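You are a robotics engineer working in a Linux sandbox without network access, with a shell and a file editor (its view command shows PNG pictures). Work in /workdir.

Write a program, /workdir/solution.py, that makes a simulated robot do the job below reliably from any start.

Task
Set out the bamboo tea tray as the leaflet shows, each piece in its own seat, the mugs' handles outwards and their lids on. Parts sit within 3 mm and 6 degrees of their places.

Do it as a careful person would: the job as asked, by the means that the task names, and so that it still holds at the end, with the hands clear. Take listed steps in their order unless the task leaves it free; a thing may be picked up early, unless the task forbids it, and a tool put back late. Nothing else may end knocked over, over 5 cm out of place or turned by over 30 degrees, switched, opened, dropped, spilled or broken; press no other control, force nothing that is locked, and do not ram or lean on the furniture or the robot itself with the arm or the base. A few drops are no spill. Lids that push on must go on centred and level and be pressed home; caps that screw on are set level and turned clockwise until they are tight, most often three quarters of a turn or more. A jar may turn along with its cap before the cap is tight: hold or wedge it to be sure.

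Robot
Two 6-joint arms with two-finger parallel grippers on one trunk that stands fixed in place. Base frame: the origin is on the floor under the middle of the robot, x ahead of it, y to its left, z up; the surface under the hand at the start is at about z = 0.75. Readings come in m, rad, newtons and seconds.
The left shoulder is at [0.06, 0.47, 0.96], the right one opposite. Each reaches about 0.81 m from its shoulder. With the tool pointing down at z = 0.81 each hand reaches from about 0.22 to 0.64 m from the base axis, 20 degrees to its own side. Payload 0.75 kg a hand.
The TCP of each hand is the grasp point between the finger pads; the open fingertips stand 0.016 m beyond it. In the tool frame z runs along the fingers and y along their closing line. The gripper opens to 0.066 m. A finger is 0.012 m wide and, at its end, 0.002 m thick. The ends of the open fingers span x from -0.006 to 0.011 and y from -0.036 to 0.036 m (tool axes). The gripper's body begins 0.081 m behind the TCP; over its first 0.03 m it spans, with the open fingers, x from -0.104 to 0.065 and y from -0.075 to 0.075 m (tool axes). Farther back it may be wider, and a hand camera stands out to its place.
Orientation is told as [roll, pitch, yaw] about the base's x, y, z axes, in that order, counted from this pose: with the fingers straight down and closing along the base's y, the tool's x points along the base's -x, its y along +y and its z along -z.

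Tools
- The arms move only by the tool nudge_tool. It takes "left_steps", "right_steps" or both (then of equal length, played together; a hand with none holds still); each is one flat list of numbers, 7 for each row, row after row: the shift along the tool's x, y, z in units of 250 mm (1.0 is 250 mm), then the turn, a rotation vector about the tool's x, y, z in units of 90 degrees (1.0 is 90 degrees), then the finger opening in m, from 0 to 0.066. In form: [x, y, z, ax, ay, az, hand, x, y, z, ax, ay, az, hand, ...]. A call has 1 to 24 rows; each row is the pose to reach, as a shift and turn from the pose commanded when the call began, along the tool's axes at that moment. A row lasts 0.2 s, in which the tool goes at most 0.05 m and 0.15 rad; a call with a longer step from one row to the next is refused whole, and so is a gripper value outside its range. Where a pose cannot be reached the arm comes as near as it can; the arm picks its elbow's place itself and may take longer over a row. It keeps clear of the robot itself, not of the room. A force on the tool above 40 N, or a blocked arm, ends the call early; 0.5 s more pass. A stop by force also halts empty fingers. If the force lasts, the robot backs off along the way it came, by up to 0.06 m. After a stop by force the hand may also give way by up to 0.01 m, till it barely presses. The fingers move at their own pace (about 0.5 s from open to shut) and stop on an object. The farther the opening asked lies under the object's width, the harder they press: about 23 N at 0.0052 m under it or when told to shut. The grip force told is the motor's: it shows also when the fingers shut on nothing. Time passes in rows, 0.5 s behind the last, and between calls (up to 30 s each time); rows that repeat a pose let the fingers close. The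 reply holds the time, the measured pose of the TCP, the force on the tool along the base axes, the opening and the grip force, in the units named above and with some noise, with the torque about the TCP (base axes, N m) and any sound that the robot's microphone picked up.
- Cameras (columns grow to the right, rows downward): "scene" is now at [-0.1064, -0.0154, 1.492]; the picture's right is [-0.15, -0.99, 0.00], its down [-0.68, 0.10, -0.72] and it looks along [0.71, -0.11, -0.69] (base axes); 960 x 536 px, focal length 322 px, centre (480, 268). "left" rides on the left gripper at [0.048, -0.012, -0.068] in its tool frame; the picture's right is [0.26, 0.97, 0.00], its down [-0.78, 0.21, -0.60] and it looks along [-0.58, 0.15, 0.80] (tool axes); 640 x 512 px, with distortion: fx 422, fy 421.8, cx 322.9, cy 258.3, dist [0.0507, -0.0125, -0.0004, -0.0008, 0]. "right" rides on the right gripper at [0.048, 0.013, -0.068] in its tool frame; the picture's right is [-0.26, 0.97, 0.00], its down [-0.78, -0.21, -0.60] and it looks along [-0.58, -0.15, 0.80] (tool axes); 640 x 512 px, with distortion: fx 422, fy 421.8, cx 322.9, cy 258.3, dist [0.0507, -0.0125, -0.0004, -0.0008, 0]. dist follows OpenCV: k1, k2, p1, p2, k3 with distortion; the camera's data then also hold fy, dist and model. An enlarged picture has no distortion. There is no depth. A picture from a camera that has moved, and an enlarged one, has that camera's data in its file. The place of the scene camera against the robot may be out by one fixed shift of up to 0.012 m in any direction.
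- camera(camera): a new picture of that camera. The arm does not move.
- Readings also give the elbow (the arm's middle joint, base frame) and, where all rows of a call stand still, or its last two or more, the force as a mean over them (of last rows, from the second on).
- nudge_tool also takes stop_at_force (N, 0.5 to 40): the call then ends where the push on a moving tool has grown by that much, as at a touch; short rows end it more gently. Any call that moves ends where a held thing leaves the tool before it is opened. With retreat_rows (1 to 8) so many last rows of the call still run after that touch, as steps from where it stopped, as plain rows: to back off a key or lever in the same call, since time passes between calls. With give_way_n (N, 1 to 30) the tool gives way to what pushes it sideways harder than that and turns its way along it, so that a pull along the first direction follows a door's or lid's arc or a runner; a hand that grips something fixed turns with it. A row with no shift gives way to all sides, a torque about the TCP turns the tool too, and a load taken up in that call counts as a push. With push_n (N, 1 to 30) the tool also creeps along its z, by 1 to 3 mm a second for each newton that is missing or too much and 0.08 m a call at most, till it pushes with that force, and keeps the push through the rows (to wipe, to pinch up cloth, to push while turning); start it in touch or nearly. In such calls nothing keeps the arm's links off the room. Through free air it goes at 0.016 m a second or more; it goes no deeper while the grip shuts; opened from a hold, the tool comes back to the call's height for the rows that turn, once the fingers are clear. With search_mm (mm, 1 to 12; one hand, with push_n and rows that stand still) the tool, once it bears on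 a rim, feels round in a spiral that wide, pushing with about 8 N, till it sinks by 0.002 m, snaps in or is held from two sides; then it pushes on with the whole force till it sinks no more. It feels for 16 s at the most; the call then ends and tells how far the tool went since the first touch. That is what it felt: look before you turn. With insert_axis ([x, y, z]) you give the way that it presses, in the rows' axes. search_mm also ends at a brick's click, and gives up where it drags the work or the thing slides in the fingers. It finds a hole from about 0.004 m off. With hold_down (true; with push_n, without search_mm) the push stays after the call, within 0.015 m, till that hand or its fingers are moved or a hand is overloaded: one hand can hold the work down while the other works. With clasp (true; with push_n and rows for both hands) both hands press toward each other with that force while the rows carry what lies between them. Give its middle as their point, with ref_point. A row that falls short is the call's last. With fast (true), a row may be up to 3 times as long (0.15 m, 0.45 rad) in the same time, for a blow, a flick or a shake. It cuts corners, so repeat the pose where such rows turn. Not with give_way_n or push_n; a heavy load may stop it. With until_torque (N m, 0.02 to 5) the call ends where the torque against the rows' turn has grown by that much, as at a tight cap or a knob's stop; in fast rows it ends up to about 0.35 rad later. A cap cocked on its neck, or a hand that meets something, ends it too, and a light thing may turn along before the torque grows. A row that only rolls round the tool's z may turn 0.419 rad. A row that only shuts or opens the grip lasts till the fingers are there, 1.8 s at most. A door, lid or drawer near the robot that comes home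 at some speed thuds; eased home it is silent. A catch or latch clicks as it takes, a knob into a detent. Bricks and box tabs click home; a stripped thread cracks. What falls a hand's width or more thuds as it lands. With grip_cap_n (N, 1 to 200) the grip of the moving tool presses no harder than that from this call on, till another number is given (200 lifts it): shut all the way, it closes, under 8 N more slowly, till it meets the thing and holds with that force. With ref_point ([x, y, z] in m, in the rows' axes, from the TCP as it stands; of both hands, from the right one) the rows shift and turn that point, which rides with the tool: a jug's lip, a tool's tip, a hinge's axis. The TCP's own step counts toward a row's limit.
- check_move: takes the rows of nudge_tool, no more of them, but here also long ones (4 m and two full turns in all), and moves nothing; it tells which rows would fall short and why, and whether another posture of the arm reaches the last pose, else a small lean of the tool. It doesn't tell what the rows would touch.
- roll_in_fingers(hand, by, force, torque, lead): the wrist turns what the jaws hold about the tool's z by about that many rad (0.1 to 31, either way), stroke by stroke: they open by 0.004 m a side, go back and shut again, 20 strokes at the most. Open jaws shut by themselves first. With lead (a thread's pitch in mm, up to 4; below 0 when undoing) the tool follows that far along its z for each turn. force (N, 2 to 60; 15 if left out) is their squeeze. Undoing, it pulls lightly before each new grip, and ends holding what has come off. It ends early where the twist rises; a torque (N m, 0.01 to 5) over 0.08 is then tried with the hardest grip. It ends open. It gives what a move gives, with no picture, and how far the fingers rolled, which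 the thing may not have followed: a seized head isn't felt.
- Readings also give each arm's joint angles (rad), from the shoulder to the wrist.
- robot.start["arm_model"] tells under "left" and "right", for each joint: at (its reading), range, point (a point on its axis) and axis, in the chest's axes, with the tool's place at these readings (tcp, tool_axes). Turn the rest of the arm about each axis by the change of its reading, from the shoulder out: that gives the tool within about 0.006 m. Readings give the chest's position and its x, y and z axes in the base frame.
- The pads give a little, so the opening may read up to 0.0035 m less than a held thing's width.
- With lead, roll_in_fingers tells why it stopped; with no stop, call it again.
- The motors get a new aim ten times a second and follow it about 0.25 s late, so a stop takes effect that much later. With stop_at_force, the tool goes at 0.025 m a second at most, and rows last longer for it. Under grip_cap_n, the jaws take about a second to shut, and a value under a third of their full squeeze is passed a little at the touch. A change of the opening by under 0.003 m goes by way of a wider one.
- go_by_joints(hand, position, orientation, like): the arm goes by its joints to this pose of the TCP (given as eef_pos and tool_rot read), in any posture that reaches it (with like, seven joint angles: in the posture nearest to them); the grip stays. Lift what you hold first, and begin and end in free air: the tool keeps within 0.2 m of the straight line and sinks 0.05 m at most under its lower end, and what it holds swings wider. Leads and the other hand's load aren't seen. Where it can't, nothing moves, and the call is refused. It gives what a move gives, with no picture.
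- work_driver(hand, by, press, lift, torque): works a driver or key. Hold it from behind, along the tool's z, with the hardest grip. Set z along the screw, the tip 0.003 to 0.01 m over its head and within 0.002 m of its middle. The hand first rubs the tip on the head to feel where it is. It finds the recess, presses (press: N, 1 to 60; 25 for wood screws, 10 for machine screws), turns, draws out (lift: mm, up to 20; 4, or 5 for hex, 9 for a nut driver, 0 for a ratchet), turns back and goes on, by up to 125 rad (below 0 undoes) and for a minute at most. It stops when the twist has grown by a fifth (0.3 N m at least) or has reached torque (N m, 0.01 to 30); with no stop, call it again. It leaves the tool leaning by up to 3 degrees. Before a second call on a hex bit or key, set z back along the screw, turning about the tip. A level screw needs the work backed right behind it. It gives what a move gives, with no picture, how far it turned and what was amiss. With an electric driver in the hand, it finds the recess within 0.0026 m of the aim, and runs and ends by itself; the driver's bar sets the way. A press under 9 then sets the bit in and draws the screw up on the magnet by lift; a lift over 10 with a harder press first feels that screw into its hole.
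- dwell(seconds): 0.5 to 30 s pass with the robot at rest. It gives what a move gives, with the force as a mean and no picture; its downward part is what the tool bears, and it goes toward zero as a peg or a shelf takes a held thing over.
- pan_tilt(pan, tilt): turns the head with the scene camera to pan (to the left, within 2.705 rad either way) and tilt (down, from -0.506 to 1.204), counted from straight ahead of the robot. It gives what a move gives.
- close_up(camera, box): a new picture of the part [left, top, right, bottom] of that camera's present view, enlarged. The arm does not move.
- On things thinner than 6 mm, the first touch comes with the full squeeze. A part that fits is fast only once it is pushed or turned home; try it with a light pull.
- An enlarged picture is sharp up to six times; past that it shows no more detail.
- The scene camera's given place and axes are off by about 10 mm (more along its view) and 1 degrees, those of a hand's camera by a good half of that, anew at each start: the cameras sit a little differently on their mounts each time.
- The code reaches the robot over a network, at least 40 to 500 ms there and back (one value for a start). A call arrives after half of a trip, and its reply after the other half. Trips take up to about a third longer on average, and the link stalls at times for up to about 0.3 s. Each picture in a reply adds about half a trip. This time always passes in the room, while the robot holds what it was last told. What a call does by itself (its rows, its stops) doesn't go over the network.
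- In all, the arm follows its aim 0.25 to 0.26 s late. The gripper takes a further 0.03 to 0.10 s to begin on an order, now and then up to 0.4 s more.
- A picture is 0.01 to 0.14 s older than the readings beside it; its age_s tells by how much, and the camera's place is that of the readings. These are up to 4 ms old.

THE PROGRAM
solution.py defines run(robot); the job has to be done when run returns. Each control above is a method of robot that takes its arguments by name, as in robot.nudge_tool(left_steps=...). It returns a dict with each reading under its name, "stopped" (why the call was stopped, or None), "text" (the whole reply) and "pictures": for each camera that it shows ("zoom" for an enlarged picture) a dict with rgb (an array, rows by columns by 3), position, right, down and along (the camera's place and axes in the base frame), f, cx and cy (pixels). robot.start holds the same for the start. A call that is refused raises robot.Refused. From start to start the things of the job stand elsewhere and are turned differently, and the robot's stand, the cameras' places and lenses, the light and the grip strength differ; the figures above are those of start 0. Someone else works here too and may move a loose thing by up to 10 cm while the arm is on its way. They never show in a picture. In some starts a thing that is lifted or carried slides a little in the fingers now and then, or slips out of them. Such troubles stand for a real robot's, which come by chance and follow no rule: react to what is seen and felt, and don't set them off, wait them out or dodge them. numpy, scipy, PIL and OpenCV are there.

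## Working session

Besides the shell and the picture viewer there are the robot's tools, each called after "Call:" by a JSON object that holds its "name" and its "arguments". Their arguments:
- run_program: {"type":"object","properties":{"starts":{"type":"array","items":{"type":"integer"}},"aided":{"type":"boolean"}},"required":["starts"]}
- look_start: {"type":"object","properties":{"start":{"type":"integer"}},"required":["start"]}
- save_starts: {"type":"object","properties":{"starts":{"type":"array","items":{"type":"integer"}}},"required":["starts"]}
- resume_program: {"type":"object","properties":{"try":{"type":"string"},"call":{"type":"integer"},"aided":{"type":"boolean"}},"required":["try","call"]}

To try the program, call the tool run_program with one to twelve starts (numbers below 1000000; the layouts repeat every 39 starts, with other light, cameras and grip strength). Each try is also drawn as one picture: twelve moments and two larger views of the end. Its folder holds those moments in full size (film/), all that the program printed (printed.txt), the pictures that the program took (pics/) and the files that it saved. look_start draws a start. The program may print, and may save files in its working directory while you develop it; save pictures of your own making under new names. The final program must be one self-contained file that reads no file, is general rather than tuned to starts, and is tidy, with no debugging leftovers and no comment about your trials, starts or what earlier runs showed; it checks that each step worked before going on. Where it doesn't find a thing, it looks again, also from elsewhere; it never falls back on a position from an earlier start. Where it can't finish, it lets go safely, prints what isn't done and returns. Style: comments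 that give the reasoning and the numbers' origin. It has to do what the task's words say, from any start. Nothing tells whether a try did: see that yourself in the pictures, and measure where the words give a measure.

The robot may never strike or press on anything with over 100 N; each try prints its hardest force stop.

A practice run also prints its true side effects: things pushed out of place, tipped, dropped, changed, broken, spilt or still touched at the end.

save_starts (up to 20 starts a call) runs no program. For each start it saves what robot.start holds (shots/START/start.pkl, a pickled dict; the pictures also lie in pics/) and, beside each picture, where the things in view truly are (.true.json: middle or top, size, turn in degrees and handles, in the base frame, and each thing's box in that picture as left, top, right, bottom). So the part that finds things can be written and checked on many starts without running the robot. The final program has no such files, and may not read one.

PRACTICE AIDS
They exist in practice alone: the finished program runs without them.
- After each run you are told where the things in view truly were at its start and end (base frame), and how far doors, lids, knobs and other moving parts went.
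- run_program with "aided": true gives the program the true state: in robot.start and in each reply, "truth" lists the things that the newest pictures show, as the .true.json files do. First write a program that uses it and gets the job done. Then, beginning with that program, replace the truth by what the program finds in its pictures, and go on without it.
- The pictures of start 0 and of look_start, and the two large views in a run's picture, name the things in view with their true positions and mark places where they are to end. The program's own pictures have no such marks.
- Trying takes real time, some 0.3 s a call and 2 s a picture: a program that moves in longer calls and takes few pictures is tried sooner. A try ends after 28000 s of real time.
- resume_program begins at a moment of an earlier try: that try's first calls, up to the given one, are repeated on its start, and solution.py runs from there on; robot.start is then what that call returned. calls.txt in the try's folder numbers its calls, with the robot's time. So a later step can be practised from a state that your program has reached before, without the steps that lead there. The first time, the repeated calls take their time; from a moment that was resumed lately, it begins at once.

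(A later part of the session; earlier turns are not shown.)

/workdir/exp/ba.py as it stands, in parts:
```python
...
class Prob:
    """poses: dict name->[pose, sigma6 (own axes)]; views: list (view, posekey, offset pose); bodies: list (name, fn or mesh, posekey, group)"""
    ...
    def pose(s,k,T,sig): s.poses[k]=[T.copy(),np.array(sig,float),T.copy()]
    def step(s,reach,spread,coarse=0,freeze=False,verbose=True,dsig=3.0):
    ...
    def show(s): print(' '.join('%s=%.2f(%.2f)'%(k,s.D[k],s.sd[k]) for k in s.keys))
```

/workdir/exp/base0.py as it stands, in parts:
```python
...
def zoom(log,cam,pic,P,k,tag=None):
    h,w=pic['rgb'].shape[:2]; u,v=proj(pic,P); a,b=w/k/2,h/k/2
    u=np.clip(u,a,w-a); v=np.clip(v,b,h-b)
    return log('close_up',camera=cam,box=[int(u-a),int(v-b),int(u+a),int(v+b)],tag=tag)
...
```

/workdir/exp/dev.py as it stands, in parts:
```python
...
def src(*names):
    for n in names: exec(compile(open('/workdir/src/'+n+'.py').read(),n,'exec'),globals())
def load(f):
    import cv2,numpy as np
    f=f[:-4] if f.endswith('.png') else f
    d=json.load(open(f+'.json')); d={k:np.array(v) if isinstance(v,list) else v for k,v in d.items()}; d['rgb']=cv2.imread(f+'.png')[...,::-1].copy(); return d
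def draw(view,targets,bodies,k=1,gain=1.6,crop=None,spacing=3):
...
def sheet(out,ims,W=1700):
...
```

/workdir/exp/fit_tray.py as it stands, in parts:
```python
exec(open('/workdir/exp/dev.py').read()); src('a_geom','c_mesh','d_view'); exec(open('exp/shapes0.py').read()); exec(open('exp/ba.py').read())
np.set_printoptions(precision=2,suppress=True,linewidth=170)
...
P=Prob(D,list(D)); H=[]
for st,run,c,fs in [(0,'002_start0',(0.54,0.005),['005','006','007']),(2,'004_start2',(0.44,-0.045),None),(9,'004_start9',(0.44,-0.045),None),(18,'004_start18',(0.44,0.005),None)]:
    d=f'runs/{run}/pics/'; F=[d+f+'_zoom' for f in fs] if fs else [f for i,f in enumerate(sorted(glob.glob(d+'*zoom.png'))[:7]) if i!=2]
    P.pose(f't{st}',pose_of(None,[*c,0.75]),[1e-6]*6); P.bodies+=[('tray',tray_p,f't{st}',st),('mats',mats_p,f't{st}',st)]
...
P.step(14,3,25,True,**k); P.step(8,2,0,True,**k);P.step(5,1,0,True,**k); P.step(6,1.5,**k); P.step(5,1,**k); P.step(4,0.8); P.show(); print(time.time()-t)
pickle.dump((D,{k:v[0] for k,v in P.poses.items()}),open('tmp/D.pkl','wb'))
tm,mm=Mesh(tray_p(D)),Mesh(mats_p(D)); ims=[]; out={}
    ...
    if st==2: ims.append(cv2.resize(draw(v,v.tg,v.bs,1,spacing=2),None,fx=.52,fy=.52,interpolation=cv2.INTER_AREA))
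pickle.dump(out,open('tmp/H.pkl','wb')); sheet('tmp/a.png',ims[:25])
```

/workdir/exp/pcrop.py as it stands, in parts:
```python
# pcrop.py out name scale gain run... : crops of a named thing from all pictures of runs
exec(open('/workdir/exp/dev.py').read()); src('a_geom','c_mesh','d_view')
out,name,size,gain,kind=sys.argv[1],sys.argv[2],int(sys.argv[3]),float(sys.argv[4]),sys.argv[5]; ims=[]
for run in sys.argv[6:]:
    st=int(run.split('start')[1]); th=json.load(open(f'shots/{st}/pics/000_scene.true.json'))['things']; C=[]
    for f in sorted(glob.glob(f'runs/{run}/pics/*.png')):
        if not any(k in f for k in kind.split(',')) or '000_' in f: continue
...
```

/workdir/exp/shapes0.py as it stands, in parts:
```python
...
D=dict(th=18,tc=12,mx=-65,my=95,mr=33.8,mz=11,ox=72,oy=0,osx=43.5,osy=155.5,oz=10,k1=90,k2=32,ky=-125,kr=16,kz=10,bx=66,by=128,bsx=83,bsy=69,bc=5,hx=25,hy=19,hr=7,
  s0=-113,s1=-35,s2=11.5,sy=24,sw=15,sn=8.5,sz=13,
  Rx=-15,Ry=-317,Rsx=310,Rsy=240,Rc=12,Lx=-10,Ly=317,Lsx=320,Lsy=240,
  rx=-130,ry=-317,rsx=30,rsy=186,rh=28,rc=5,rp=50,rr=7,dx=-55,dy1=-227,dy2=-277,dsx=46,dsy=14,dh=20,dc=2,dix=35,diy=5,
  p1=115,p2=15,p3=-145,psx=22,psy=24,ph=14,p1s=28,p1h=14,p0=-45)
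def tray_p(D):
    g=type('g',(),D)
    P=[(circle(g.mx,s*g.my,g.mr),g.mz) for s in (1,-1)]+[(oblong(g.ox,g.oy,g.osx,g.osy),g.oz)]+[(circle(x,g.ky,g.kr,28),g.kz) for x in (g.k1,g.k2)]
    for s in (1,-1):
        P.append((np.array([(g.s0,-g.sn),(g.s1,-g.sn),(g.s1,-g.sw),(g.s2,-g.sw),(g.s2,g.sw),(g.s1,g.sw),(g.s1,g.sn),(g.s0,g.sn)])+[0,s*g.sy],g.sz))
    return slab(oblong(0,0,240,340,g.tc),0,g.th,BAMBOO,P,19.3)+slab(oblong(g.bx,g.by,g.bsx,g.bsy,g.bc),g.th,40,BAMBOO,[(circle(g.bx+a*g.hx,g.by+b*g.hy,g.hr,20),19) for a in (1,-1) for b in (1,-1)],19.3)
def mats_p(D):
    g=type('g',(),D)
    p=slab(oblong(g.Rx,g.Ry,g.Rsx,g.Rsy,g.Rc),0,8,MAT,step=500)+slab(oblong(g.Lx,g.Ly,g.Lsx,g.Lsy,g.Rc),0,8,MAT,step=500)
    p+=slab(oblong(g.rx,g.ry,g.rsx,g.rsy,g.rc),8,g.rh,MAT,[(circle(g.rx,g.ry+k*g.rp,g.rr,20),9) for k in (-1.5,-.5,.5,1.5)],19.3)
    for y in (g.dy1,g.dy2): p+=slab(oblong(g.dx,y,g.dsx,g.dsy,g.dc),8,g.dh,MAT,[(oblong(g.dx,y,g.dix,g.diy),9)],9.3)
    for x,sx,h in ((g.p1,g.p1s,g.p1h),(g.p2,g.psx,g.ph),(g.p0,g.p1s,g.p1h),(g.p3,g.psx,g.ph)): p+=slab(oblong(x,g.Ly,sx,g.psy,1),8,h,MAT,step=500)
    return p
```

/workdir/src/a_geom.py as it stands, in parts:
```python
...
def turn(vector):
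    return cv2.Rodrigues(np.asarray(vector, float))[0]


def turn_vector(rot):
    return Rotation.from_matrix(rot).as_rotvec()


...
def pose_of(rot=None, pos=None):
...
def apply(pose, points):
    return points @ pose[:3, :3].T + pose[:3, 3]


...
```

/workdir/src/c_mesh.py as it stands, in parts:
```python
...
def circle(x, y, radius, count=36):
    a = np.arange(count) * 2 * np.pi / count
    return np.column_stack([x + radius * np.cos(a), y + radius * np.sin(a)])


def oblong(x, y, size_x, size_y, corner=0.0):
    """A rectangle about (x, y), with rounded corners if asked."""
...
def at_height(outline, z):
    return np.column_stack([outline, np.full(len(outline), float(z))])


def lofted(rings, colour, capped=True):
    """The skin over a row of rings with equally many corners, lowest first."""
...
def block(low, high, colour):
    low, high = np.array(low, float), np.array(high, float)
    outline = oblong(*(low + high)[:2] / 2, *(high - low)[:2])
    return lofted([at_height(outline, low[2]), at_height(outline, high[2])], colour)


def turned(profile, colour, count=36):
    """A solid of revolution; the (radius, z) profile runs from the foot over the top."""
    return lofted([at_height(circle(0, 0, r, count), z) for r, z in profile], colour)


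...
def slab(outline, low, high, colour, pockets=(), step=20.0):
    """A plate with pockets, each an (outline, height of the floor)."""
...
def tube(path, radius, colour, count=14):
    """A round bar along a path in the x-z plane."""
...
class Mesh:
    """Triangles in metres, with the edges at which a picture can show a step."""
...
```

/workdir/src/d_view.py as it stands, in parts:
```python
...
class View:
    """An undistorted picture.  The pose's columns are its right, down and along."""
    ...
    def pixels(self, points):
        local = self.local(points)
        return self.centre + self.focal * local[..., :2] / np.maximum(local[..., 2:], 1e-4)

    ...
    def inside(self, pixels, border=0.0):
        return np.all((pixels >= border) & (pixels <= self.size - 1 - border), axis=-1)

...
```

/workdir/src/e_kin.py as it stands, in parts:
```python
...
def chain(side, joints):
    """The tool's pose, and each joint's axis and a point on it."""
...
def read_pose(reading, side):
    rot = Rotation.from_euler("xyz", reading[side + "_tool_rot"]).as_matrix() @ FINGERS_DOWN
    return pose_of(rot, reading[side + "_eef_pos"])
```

View /workdir/tmp/a.png

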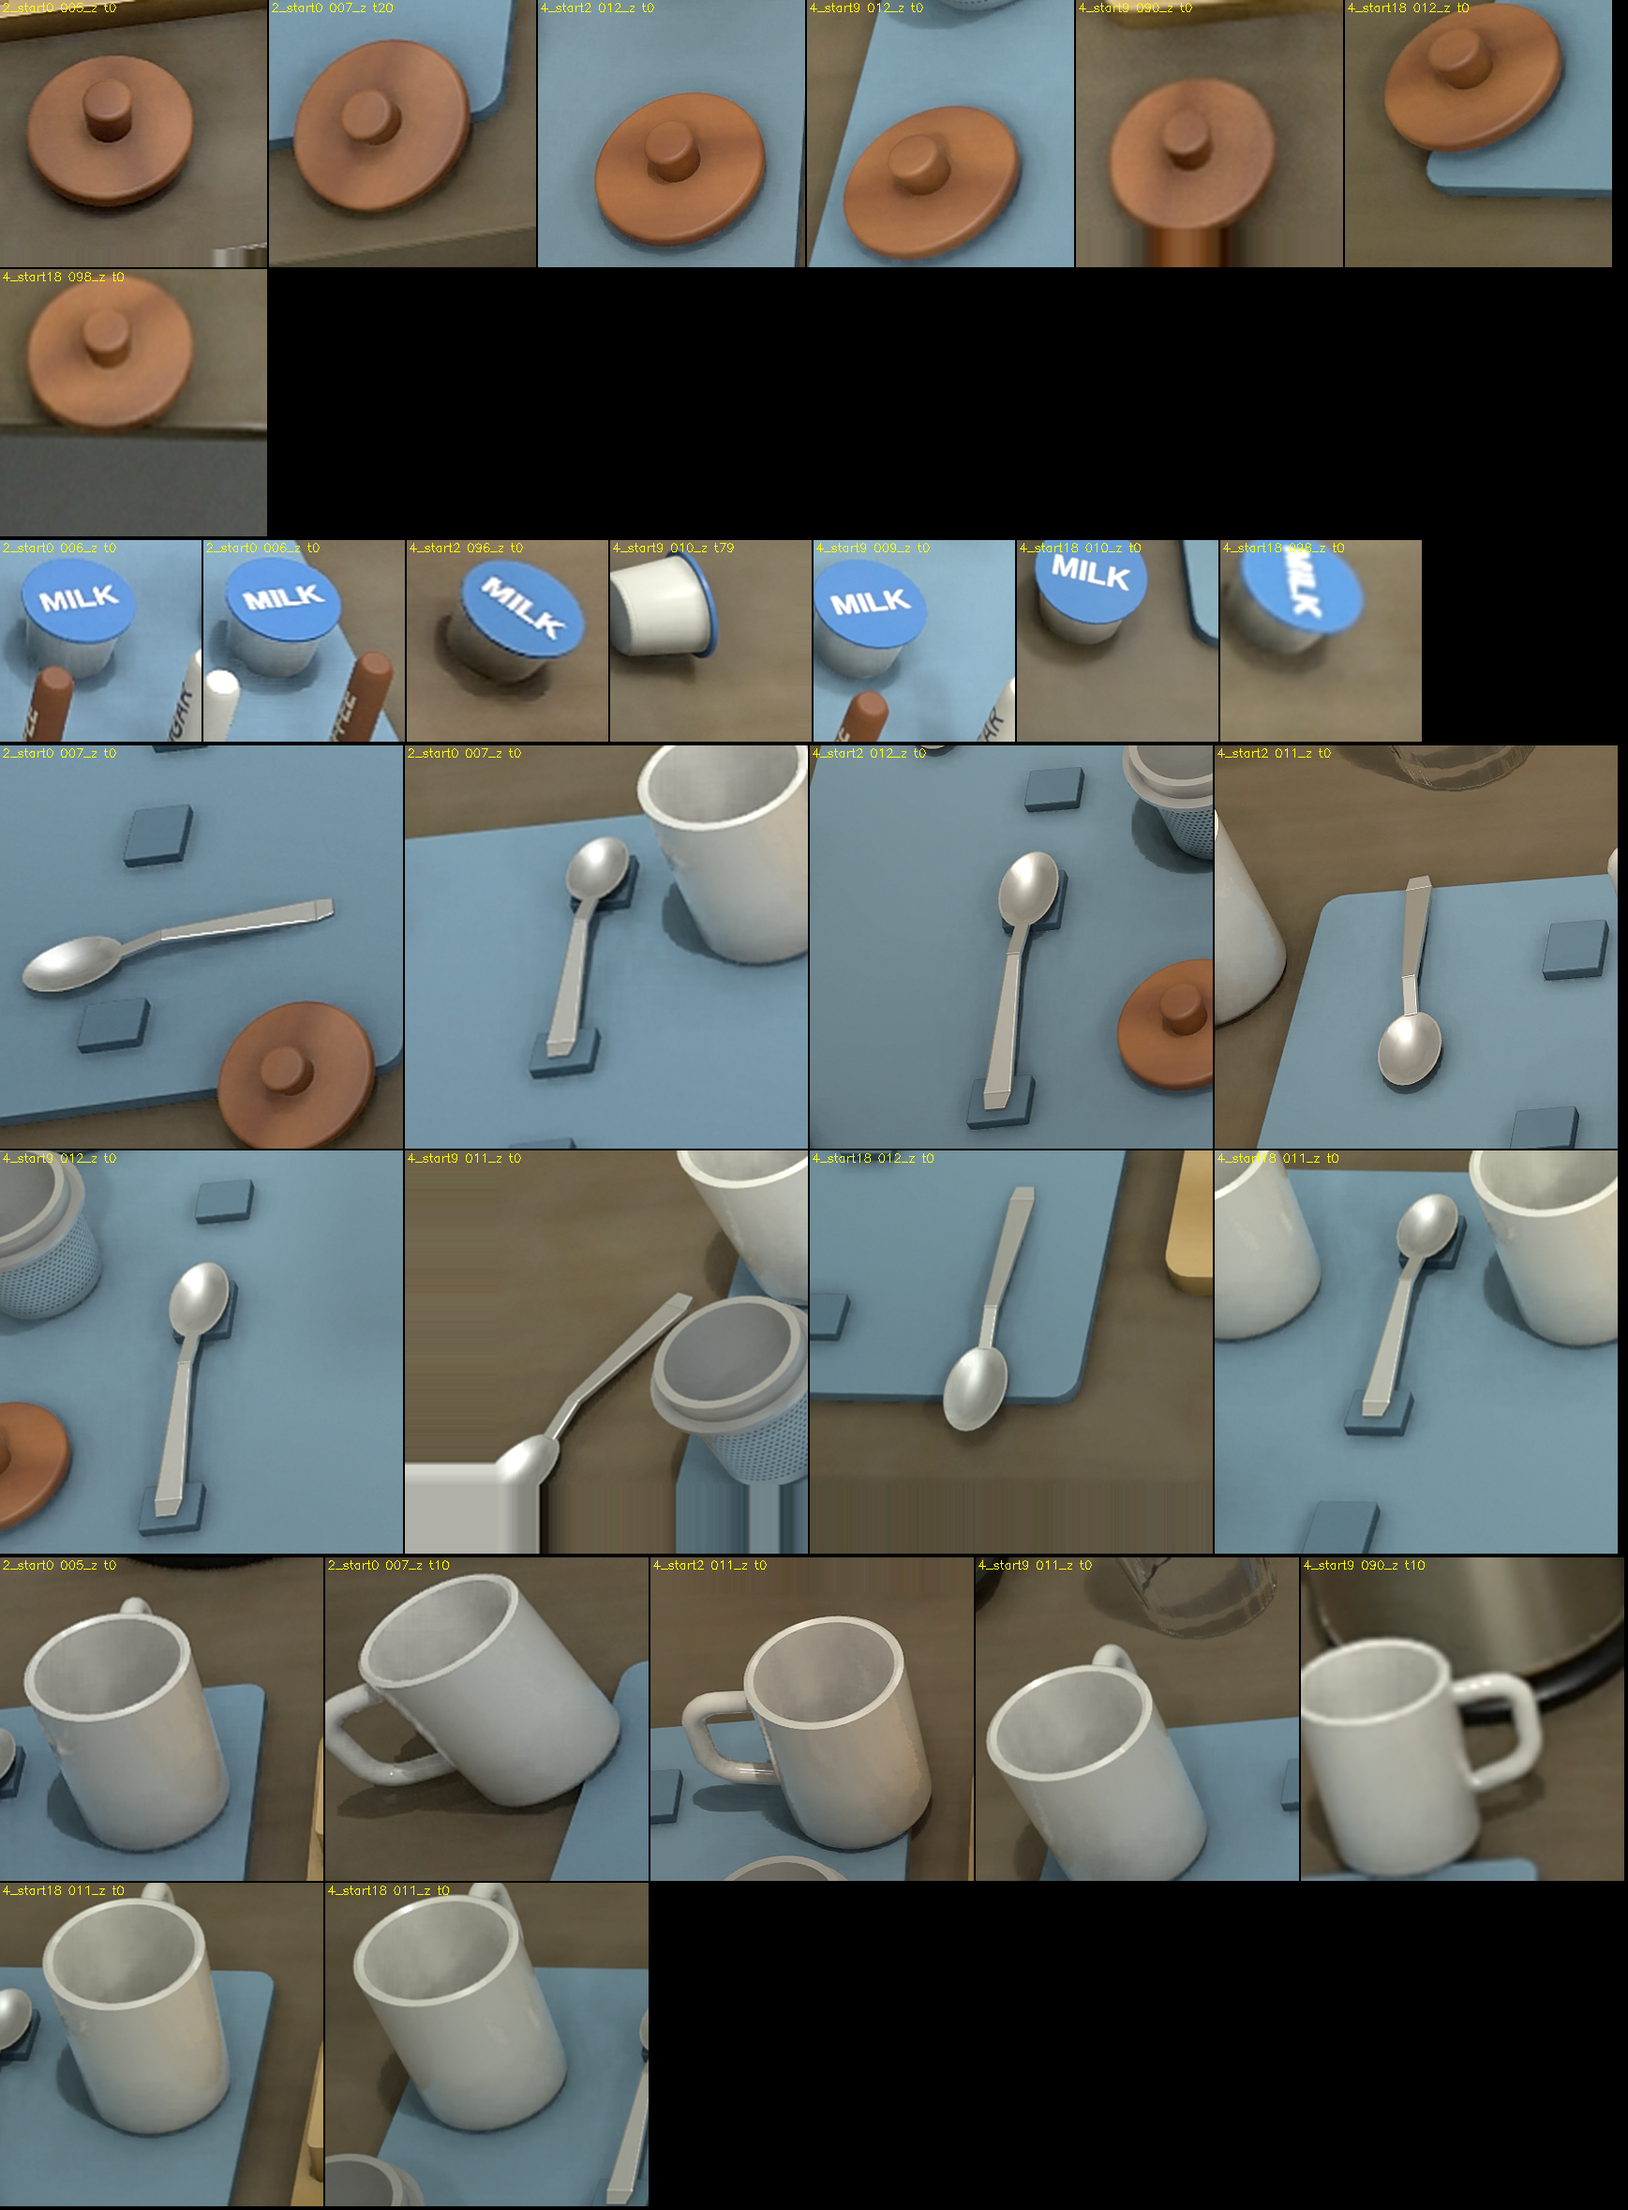

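```bash
cd /workdir; cat >> exp/shapes0.py <<'E'

RED=(135,46,40); YELLOW=(169,130,36); GREEN=(53,106,58); FOIL=(46,83,137); PAPER=(170,166,155)
D.update(m_r=33,m_i=29,m_c=2.5,m_hr=5,m_x=62,m_z1=71,m_z0=20,m_k1=12,m_k0=15,m_s=4,
 i_r=26,i_b=25.5,i_i=23,i_f=31.7,i_z1=54,i_z0=52,i_c=2.5,
 l_r=30,l_z0=7,l_z1=13,l_k=8.3,l_c=1.5,l_p=21.5,l_kc=2,
 k_r=19.5,k_t=17,k_b=14.5,k_z=24.5,k_c=1.5,
 s_r=6,s_h=80,s_c=3.5,s_t=3,
 p_x=43,p_a=19,p_b=13,p_z=5,p_n=3,p_kx=6,p_kz=11.5,p_kw=3,p_ex=-56,p_ew=6,p_ez=4,p_tw=4.3,p_tz=2.5,p_t=3,p_nz=5.5,p_tx=-62,
 o_ix=30,o_iy=145,o_g=24,o_gw=5,o_gx=35,o_f=4,o_x=42,o_y=154,c_x=27,c_y=43,c_z=64,d_x=34,d_y=4,d_z=52)
def G(D): return type('g',(),D)
def mug_p(D):
    g=G(D); a=np.linspace(0,np.pi/2,5)
    path=[(31,g.m_z0)]+[(g.m_x-g.m_k0+g.m_k0*np.sin(t),g.m_z0+g.m_s+g.m_k0*(1-np.cos(t))) for t in a]+[(g.m_x-g.m_k1+g.m_k1*np.cos(t),g.m_z1-g.m_k1+g.m_k1*np.sin(t)) for t in a]+[(31,g.m_z1)]
    inner=tuple(0.8*c for c in CHINA)
    return turned([(g.m_r-g.m_c,0),(g.m_r,g.m_c),(g.m_r,85),(g.m_i,85),(g.m_i,5)],[CHINA]*3+[inner])+tube(path,g.m_hr,CHINA)
def infuser_p(D):
    g=G(D); dk=tuple(0.8*c for c in STEEL)
    return turned([(g.i_b-g.i_c,0),(g.i_b,g.i_c),(g.i_r,g.i_z0),(g.i_f,g.i_z0),(g.i_f,g.i_z1),(g.i_r,g.i_z1),(g.i_r,64),(g.i_i,64),(g.i_i,3)],[dk]*3+[STEEL]*4+[dk])
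def lid_p(D):
    g=G(D)
    return turned([(g.l_p,0),(g.l_p,g.l_z0),(g.l_r,g.l_z0),(g.l_r,g.l_z1-g.l_c),(g.l_r-g.l_c,g.l_z1),(g.l_k,g.l_z1),(g.l_k,28-g.l_kc),(g.l_k-g.l_kc,28)],WALNUT)
def milk_p(D):
    g=G(D)
    return turned([(g.k_b-g.k_c,0),(g.k_b,g.k_c),(g.k_t,g.k_z),(g.k_r,g.k_z),(g.k_r,26)],[CHINA]*2+[FOIL]*2,28)
def stick_w(D,c=PAPER):
    g=G(D); return turned([(g.s_t,0),(g.s_r,g.s_c),(g.s_r,g.s_h-g.s_c),(g.s_r-1,g.s_h-g.s_c*0.35),(g.s_t,g.s_h)],c,20)
def stick_b(D): return stick_w(D,WALNUT)
def spoon_p(D):
    g=G(D); S=(150,148,140)
    ring=lambda k,z: at_height(circle(0,0,k,28)*[g.p_a,g.p_b]+[g.p_x,0],z)
    bowl=lofted([ring(0.3,0),ring(0.75,g.p_z*0.4),ring(1,g.p_z)],S)
    sec=lambda x,w,z: np.array([(x,-w,z-g.p_t),(x,w,z-g.p_t),(x,w,z),(x,-w,z)])
    return bowl+lofted([sec(g.p_tx,g.p_tw,g.p_tz),sec(g.p_ex,g.p_ew,g.p_ez),sec(g.p_kx,g.p_kw,g.p_kz),sec(g.p_x-g.p_a+1,g.p_n,g.p_nz)],S)
def org_p(D):
    g=G(D); side=[(g.o_ix/2,-g.o_iy/2)]
    for y in (-g.o_g,g.o_g): side+=[(g.o_ix/2,y-g.o_gw/2),(g.o_gx/2,y-g.o_gw/2),(g.o_gx/2,y+g.o_gw/2),(g.o_ix/2,y+g.o_gw/2)]
    side=np.array(side+[(g.o_ix/2,g.o_iy/2)])
    return slab(oblong(0,0,g.o_x,g.o_y),0,40,MAHOGANY,[(np.vstack([side,-side]),g.o_f)],7.3)
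def carton(c): return lambda D: block((-D['c_x']/2,-D['c_y']/2,0),(D['c_x']/2,D['c_y']/2,D['c_z']),c)
red_p,yellow_p=carton(RED),carton(YELLOW)
def div_p(D): return block((-D['d_x']/2,-D['d_y']/2,0),(D['d_x']/2,D['d_y']/2,D['d_z']),BAMBOO)
KINDS={'infuser mug':(mug_p,0,42.5),'tea infuser':(infuser_p,0,32),'wooden mug lid':(lid_p,0,14),'tray spoon':(spoon_p,90,6),'tea organiser':(org_p,90,20),'divider':(div_p,90,26),'milk portion':(milk_p,0,13),'breakfast tea carton':(red_p,90,32),'masala tea carton':(yellow_p,90,32)}
E
cat > exp/fit_pieces.py <<'E'
exec(open('/workdir/exp/dev.py').read()); src('a_geom','c_mesh','d_view'); exec(open('exp/shapes0.py').read()); exec(open('exp/ba.py').read())
np.set_printoptions(precision=2,suppress=True,linewidth=170)
D0,PO=pickle.load(open('tmp/D.pkl','rb')); D.update(D0); H=pickle.load(open('tmp/H.pkl','rb'))
keys=[k for k in D if '_' in k and k not in('p_t','c_x','c_y','c_z','d_x','d_y','d_z','o_x','o_y')]
P=Prob(D,keys); tm,mm=Mesh(tray_p(D)),Mesh(mats_p(D))
for st,run,c,fs in [(0,'002_start0',(0.54,0.005),['005','006','007']),(2,'004_start2',(0.44,-0.045),None),(9,'004_start9',(0.44,-0.045),None),(18,'004_start18',(0.44,0.005),None)]:
    d=f'runs/{run}/pics/'; F=[d+f+'_zoom' for f in fs] if fs else sorted(glob.glob(d+'*zoom.png'))[:7]
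    P.pose(f't{st}',pose_of(None,[*c,0.75]),[1e-6]*6); P.bodies+=[('tray',tm,f't{st}',st),('mats',mm,f't{st}',st)]
    P.pose(f'c{st}',PO[f'c{st}'],[.002]*6)
    for f in F: P.views.append((View(load(f),'scene'),f'c{st}',np.eye(4),[st]))
    for i,t in enumerate(json.load(open(f'shots/{st}/pics/000_scene.true.json'))['things'][1:]):
        if t['tilt']>1: continue
        fn,dy,h=KINDS[t['name']]; T=pose_of(turn(Z*(t['yaw']+dy)*DEG),np.array(t['centre'])-Z*h*MM)
        if 'spoon' not in t['name']: T[2,3]=0.758 if T[2,3]>0.754 else 0.75
        P.pose(f'{st}_{i}',T,[1e-4,1e-4,.02,.001,.001,1e-4 if 'spoon' not in t['name'] else 4e-4]); P.bodies.append((t['name'],fn,f'{st}_{i}',st))
    for k in range(4):
        P.pose(f'{st}_s{k}',pose_of(None,[c[0]-.135,c[1]-.317+.05*(1.5-k),0.758]),[.01,.01,1e-4,5e-4,5e-4,1e-5]); P.bodies.append(('stick',(stick_w,stick_b)[k%2],f'{st}_s{k}',st))
_sd=shape_derivs
PRE={mug_p:'m_',infuser_p:'i_',lid_p:'l_',milk_p:'k_',stick_w:'s_',stick_b:'s_',spoon_p:'p_',org_p:'o_'}
def shape_derivs(fn,D,keys):
    ks=[k for k in keys if k.startswith(PRE.get(fn,'#'))]; m,o=_sd(fn,D,ks); out=np.zeros(o.shape[:2]+(len(keys),)); out[:,:,[keys.index(k) for k in ks]]=o; return m,out
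if __name__=='__main__':
    t=time.time(); k=dict(verbose=False)
    P.step(8,2,**k); P.step(6,1.5,**k); P.step(5,1,**k); P.step(4,0.8); P.show(); print(time.time()-t)
    pickle.dump((D,{k:v[0] for k,v in P.poses.items()}),open('tmp/D2.pkl','wb'))
    ims=[]; n={}
    for v,pk,off,grp in P.views:
        for b in v.tg[2:]:
            p=v.pixels(apply(b.pose,b.mesh.middle))
            if v.inside(p,v.focal*b.mesh.radius/0.9) and n.get(b.name,0)<2 and v.focal>1800: n[b.name]=n.get(b.name,0)+1; ims.append((b.name,draw(v,[b],v.bs,2,crop=8,spacing=2)))
    sheet('tmp/a.png',[i for _,i in sorted(ims,key=lambda x:x[0])])
E
python exp/fit_pieces.py
```

```text
1805/0.77/0.41 1660/0.90/0.33 1834/0.78/0.44 1190/0.72/0.41 1066/0.88/0.39 1465/0.84/0.56 1208/0.92/0.45 2058/0.57/0.45 1835/0.85/0.39 859/0.80/0.32 1475/0.88/0.39 1786/0.89/0.46 1291/0.92/0.42 1728/0.69/0.40 1924/0.83/0.45 1034/0.76/0.42 1136/0.85/0.36 1472/0.85/0.52 1347/0.92/0.43 2367/0.65/0.40 1488/0.86/0.48
m_r=33.43(0.06) m_i=28.61(0.11) m_c=1.08(0.17) m_hr=5.14(0.10) m_x=62.22(0.42) m_z1=70.76(0.37) m_z0=23.21(1.00) m_k1=10.88(1.21) m_k0=15.45(1.87) m_s=5.20(1.43) i_r=28.05(0.03) i_b=23.86(0.07) i_i=24.50(0.03) i_f=33.06(0.03) i_z1=54.48(0.06) i_z0=51.86(0.09) i_c=-0.39(0.10) l_r=29.92(0.09) l_z0=5.90(0.56) l_z1=12.77(0.59) l_k=10.58(0.10) l_c=1.93(0.30) l_p=21.53(3.00) l_kc=4.41(0.57) k_r=19.50(0.04) k_t=17.40(0.44) k_b=14.69(0.16) k_z=26.00(0.27) k_c=0.88(0.34) s_r=5.96(0.02) s_h=84.56(0.30) s_c=2.91(0.18) s_t=4.71(0.04) p_x=42.03(0.37) p_a=19.84(0.08) p_b=12.84(0.05) p_z=6.42(0.32) p_n=2.68(0.11) p_kx=6.85(0.76) p_kz=11.29(0.34) p_kw=2.57(0.06) p_ex=-55.40(1.06) p_ew=4.96(0.06) p_ez=3.27(0.44) p_tw=4.10(0.14) p_tz=3.31(0.36) p_nz=7.27(0.39) p_tx=-61.13(0.37) o_ix=30.02(0.15) o_iy=146.28(0.25) o_g=24.93(0.19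) o_gw=4.94(0.39) o_gx=34.95(0.49) o_f=4.00(3.00)
18.713221311569214
```

View /workdir/tmp/a.png

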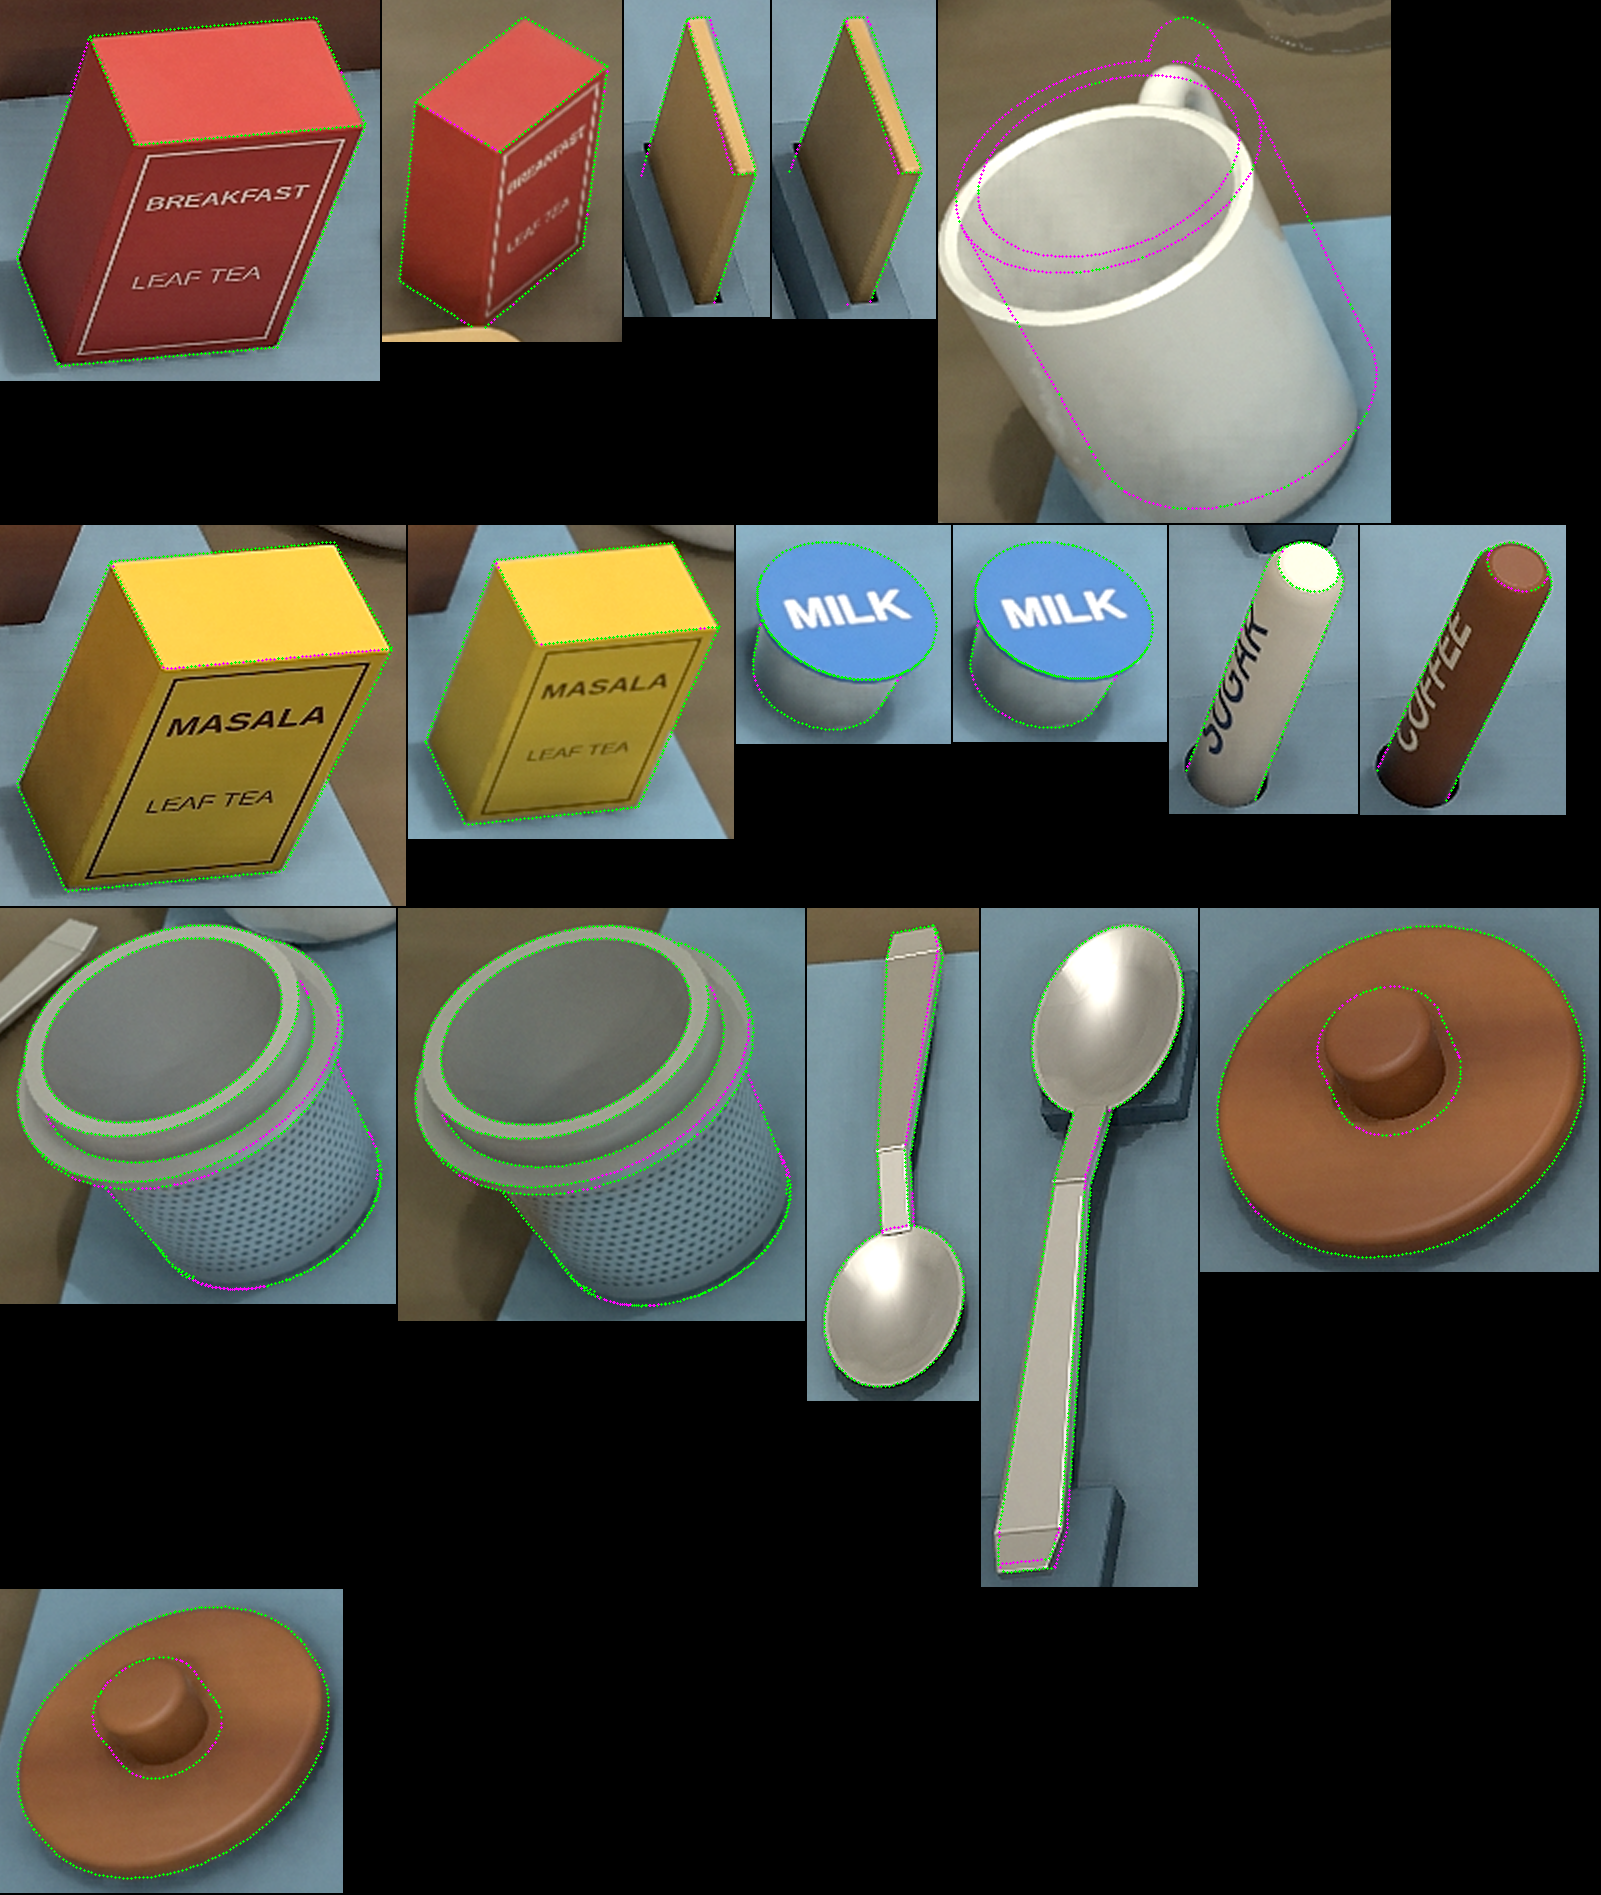

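```bash
cd /workdir; python - <<'E'
import re
s=open('exp/fit_pieces.py').read()
s=s.replace("        if 'spoon' not in t['name']: T[2,3]=","        if t['name']=='infuser mug': T=T@pose_of(None,[-0.017,0,0])\n        if 'spoon' not in t['name']: T[2,3]=")
s=s.replace("keys=[k for k in D if '_' in k and k not in(","D.update(i_r=28,i_b=24.5,i_i=24.5,i_f=33,i_z1=54.5,i_z0=52,l_k=8,l_z1=12,l_z0=6,s_h=85,s_t=4.5,p_x=42,p_a=20,p_z=6.4,p_nz=7.3,p_ew=5,p_ez=3.3,p_tz=3.3,o_g=25,o_iy=146)\nkeys=[k for k in D if '_' in k and k not in('l_k','l_kc',")
s=s.replace("P.step(8,2,**k); P.step(6,1.5,**k); P.step(5,1,**k); P.step(4,0.8)","P.step(4,1.5,**k); P.step(4,1,**k); P.step(3,0.8,**k)")
s=s.replace("n.get(b.name,0)<2 and v.focal>1800","n.get(b.name,0)<3 and ('mug' in b.name or 'org' in b.name) and v.focal>1200")
s=s.replace("v.inside(p,v.focal*b.mesh.radius/0.9)","v.inside(p,v.focal*b.mesh.radius/1.6)")
open('exp/fit_pieces.py','w').write(s)
E
python exp/fit_pieces.py
cat > tmp/a.py <<'E'
exec(open('/workdir/exp/dev.py').read()); src('a_geom','e_kin')
np.set_printoptions(precision=2,suppress=True,linewidth=170)
L=pickle.load(open('runs/005_start2/log.pkl','rb')); E=[];Pp=[];still=[]
for n,kw,r,t in L:
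    if 'right_eef_pos' in r:
        for s in SIDES:
            q=np.array(r[s+'_joint angles'])[[0,1,3,4,5,6]]*READING_SIGN[s]; T=read_pose(r,s); F=chain(s,q)[0]
            if s=='right': E.append(np.r_[turn_vector(T[:3,:3]@F[:3,:3].T),T[:3,3]-F[:3,3]]*1000)
            else: still.append(np.r_[q,r['left_tool_rot'],T[:3,3]]*1000)
E=np.array(E); print(E.mean(0),E.std(0)); still=np.array(still)[60:]; print(still.std(0)); print(still[-5:])
print(L[-1][2]['text']); print({k:v for k,v in L[-1][2].items() if k!='text'})
E
python tmp/a.py
python - <<'E'
import json
for s in range(20):
    t=json.load(open(f'/workdir/shots/{s}/pics/000_scene.true.json'))['things']; print(s,t[0]['centre'][:2],len(t),end=' | ')
E
```

```text
m_r=33.89(0.03) m_i=30.03(0.04) m_c=2.89(0.09) m_hr=4.87(0.06) m_x=61.95(0.18) m_z1=70.36(0.23) m_z0=21.28(0.77) m_k1=11.87(0.51) m_k0=16.50(0.99) m_s=3.11(1.00) i_r=28.06(0.03) i_b=24.02(0.08) i_i=24.51(0.03) i_f=33.06(0.03) i_z1=54.50(0.06) i_z0=51.90(0.08) i_c=2.28(0.14) l_r=29.90(0.07) l_z0=4.99(0.27) l_z1=11.36(0.31) l_c=1.29(0.26) l_p=21.48(2.99) k_r=19.50(0.04) k_t=17.40(0.42) k_b=14.70(0.17) k_z=25.86(0.79) k_c=0.91(0.35) s_r=5.97(0.02) s_h=84.60(0.30) s_c=2.99(0.21) s_t=4.72(0.04) p_x=42.02(0.37) p_a=19.85(0.08) p_b=12.84(0.05) p_z=6.45(0.32) p_n=2.70(0.11) p_kx=6.69(0.74) p_kz=11.32(0.34) p_kw=2.57(0.06) p_ex=-57.21(0.87) p_ew=5.04(0.06) p_ez=2.96(0.44) p_tw=4.07(0.15) p_tz=3.29(0.37) p_nz=7.30(0.39) p_tx=-61.13(0.38) o_ix=30.02(0.15) o_iy=146.28(0.26) o_g=24.95(0.19) o_gw=4.90(0.37) o_gx=34.89(0.51) o_f=4.00(3.00)
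14.439365148544312
[ 0.25 -0.34 -0.57 -0.24 -0.24  0.1 ] [1.04 1.03 0.94 0.3  0.29 0.35]
[0.   0.   0.   0.   0.   0.   0.   0.   0.   0.04 0.04 0.04]
[[ 518.  -639.  2004.     2.  1785.   520.    -4.     7.     0.   199.6  550.  1097.8]
 [ 518.  -639.  2004.     2.  1785.   520.    -4.     7.     0.   199.6  550.  1097.8]
 [ 518.  -639.  2004.     2.  1785.   520.    -4.     7.     0.   199.6  550.  1097.8]
 [ 518.  -639.  2004.     2.  1785.   520.    -4.     7.     0.   199.6  550.  1097.8]
 [ 518.  -639.  2004.     2.  1785.   520.    -4.     7.     0.   199.6  550.  1097.8]]
time: 190.8
left_eef_pos: [0.1996, 0.55, 1.0978]
left_tool_rot: [-0.004, 0.007, 0.0]
left_wrist_force: [-0.2, 0.0, 0.1]
left_mean force: [0.14, 0.24, 0.22]
left_torque: [-0.03, 0.02, -0.02]
left_width: 0.0662
left_grip_force: 0.0
left_joint angles: [-0.518, -0.639, 0.0, 2.004, -0.002, 1.785, -0.52]
left_elbow: [-0.0544, 0.4062, 1.2366]
right_eef_pos: [0.5673, -0.0429, 0.9217]
right_tool_rot: [0.05, -0.564, 0.557]
right_wrist_force: [13.8, 11.7, 0.4]
right_mean force: [14.63, 12.69, 0.58]
right_torque: [-0.11, 0.26, -0.03]
right_width: 0.0655
right_grip_force: 0.0
right_joint angles: [0.709, 0.81, 0.0, 0.873, -0.04, 0.895, 0.154]
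right_elbow: [0.2559, -0.3008, 1.1267]
right joints allow a turn about the tool's z of: [2.793, -3.142]
chest position: [-0.0, -0.0, 0.96]
chest axes: [[1.0, 0.0, 0.0], [0.0, 1.0, 0.0], [0.0, 0.0, 1.0]]
head pan, tilt: [-0.082, 0.848]
{'stopped': None, 'time': 190.8, 'left_eef_pos': [0.1996, 0.55, 1.0978], 'left_tool_rot': [-0.004, 0.007, 0.0], 'left_wrist_force': [-0.2, 0.0, 0.1], 'left_mean force': [0.14, 0.24, 0.22], 'left_torque': [-0.03, 0.02, -0.02], 'left_width': 0.0662, 'left_grip_force': 0.0, 'left_joint angles': [-0.518, -0.639, 0.0, 2.004, -0.002, 1.785, -0.52], 'left_elbow': [-0.0544, 0.4062, 1.2366], 'right_eef_pos': [0.5673, -0.0429, 0.9217], 'right_tool_rot': [0.05, -0.564, 0.557], 'right_wrist_force': [13.8, 11.7, 0.4], 'right_mean force': [14.63, 12.69, 0.58], 'right_torque': [-0.11, 0.26, -0.03], 'right_width': 0.0655, 'right_grip_force': 0.0, 'right_joint angles': [0.709, 0.81, 0.0, 0.873, -0.04, 0.895, 0.154], 'right_elbow': [0.2559, -0.3008, 1.1267], "right joints allow a turn about the tool's z of": [2.793, -3.142], 'chest position': [-0.0, -0.0, 0.96], 'chest axes': [[1.0, 0.0, 0.0], [0.0, 1.0, 0.0], [0.0, 0.0, 1.0]], 'head pan, tilt': [-0.082, 0.848], 'truth': [{'name': 'bamboo tea tray', 'centre': [0.44, -0.045, 0.77], 'size': [0.34, 0.24, 0.04], 'yaw': -90.0, 'tilt': 0, 'foot_top_z': [0.75, 0.79]}, {'name': 'infuser mug', 'centre': [0.552, 0.428, 0.793], 'size': [0.1, 0.066, 0.085], 'yaw': -165.0, 'tilt': 0, 'foot_top_z': [0.75, 0.835]}, {'name': 'tea infuser', 'centre': [0.436, 0.192, 0.79], 'size': [0.066, 0.063, 0.064], 'yaw': 170.0, 'tilt': 0, 'foot_top_z': [0.758, 0.822]}, {'name': 'wooden mug lid', 'centre': [0.274, 0.374, 0.772], 'size': [0.06, 0.06, 0.028], 'yaw': 15.0, 'tilt': 0, 'foot_top_z': [0.758, 0.786]}, {'name': 'tray spoon', 'centre':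 [0.355, 0.272, 0.771], 'size': [0.026, 0.124, 0.012], 'yaw': -90.0, 'tilt': 0, 'foot_top_z': [0.765, 0.776]}, {'name': 'infuser mug', 'centre': [0.548, 0.192, 0.801], 'size': [0.1, 0.066, 0.085], 'yaw': 90.0, 'tilt': 0, 'foot_top_z': [0.758, 0.843]}, {'name': 'tea infuser', 'centre': [0.419, 0.434, 0.782], 'size': [0.066, 0.063, 0.064], 'yaw': -5.0, 'tilt': 0, 'foot_top_z': [0.75, 0.814]}, {'name': 'wooden mug lid', 'centre': [0.325, 0.196, 0.772], 'size': [0.06, 0.06, 0.028], 'yaw': -90.0, 'tilt': 0, 'foot_top_z': [0.758, 0.786]}, {'name': 'tray spoon', 'centre': [0.548, 0.339, 0.764], 'size': [0.026, 0.124, 0.012], 'yaw': 98.0, 'tilt': 0, 'foot_top_z': [0.758, 0.769]}, {'name': 'tea organiser', 'centre': [0.54, -0.362, 0.778], 'size': [0.154, 0.042, 0.04], 'yaw': -90.0, 'tilt': 0, 'foot_top_z': [0.758, 0.798]}, {'name': 'divider', 'centre': [0.385, -0.272, 0.784], 'size': [0.004, 0.034, 0.052], 'yaw': -90.0, 'tilt': 0, 'foot_top_z': [0.758, 0.81]}, {'name': 'milk portion', 'centre': [0.238, -0.105, 0.763], 'size': [0.039, 0.039, 0.026], 'yaw': 81.0, 'tilt': 0, 'foot_top_z': [0.75, 0.776]}, {'name': 'divider', 'centre': [0.385, -0.322, 0.784], 'size': [0.004, 0.034, 0.052], 'yaw': -90.0, 'tilt': 0, 'foot_top_z': [0.758, 0.81]}, {'name': 'milk portion', 'centre': [0.294, -0.54, 0.763], 'size': [0.039, 0.039, 0.026], 'yaw': -146.0, 'tilt': 0, 'foot_top_z': [0.75, 0.776]}, {'name': 'breakfast tea carton', 'centre': [0.465, -0.362, 0.79], 'size': [0.043, 0.027, 0.064], 'yaw': -90.0, 'tilt': 0, 'foot_top_z': [0.758, 0.822]}, {'name': 'masala tea carton', 'centre': [0.465, -0.44, 0.79], 'size': [0.043, 0.027, 0.064], 'yaw': -90.0, 'tilt': 0, 'foot_top_z': [0.758, 0.822]}], 'pictures': {}}
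0 [0.54, 0.005] 16 | 1 [0.44, -0.095] 16 | 2 [0.44, -0.045] 16 | 3 [0.49, -0.095] 16 | 4 [0.49, -0.095] 16 | 5 [0.59, 0.105] 16 | 6 [0.49, 0.105] 16 | 7 [0.54, 0.005] 16 | 8 [0.44, -0.045] 16 | 9 [0.44, -0.045] 16 | 10 [0.44, 0.105] 16 | 11 [0.49, 0.005] 16 | 12 [0.44, 0.155] 16 | 13 [0.49, -0.095] 16 | 14 [0.49, -0.095] 16 | 15 [0.44, -0.045] 16 | 16 [0.44, 0.055] 16 | 17 [0.424, -0.057] 16 | 18 [0.44, 0.005] 16 | 19 [0.49, -0.095] 16 | 
```

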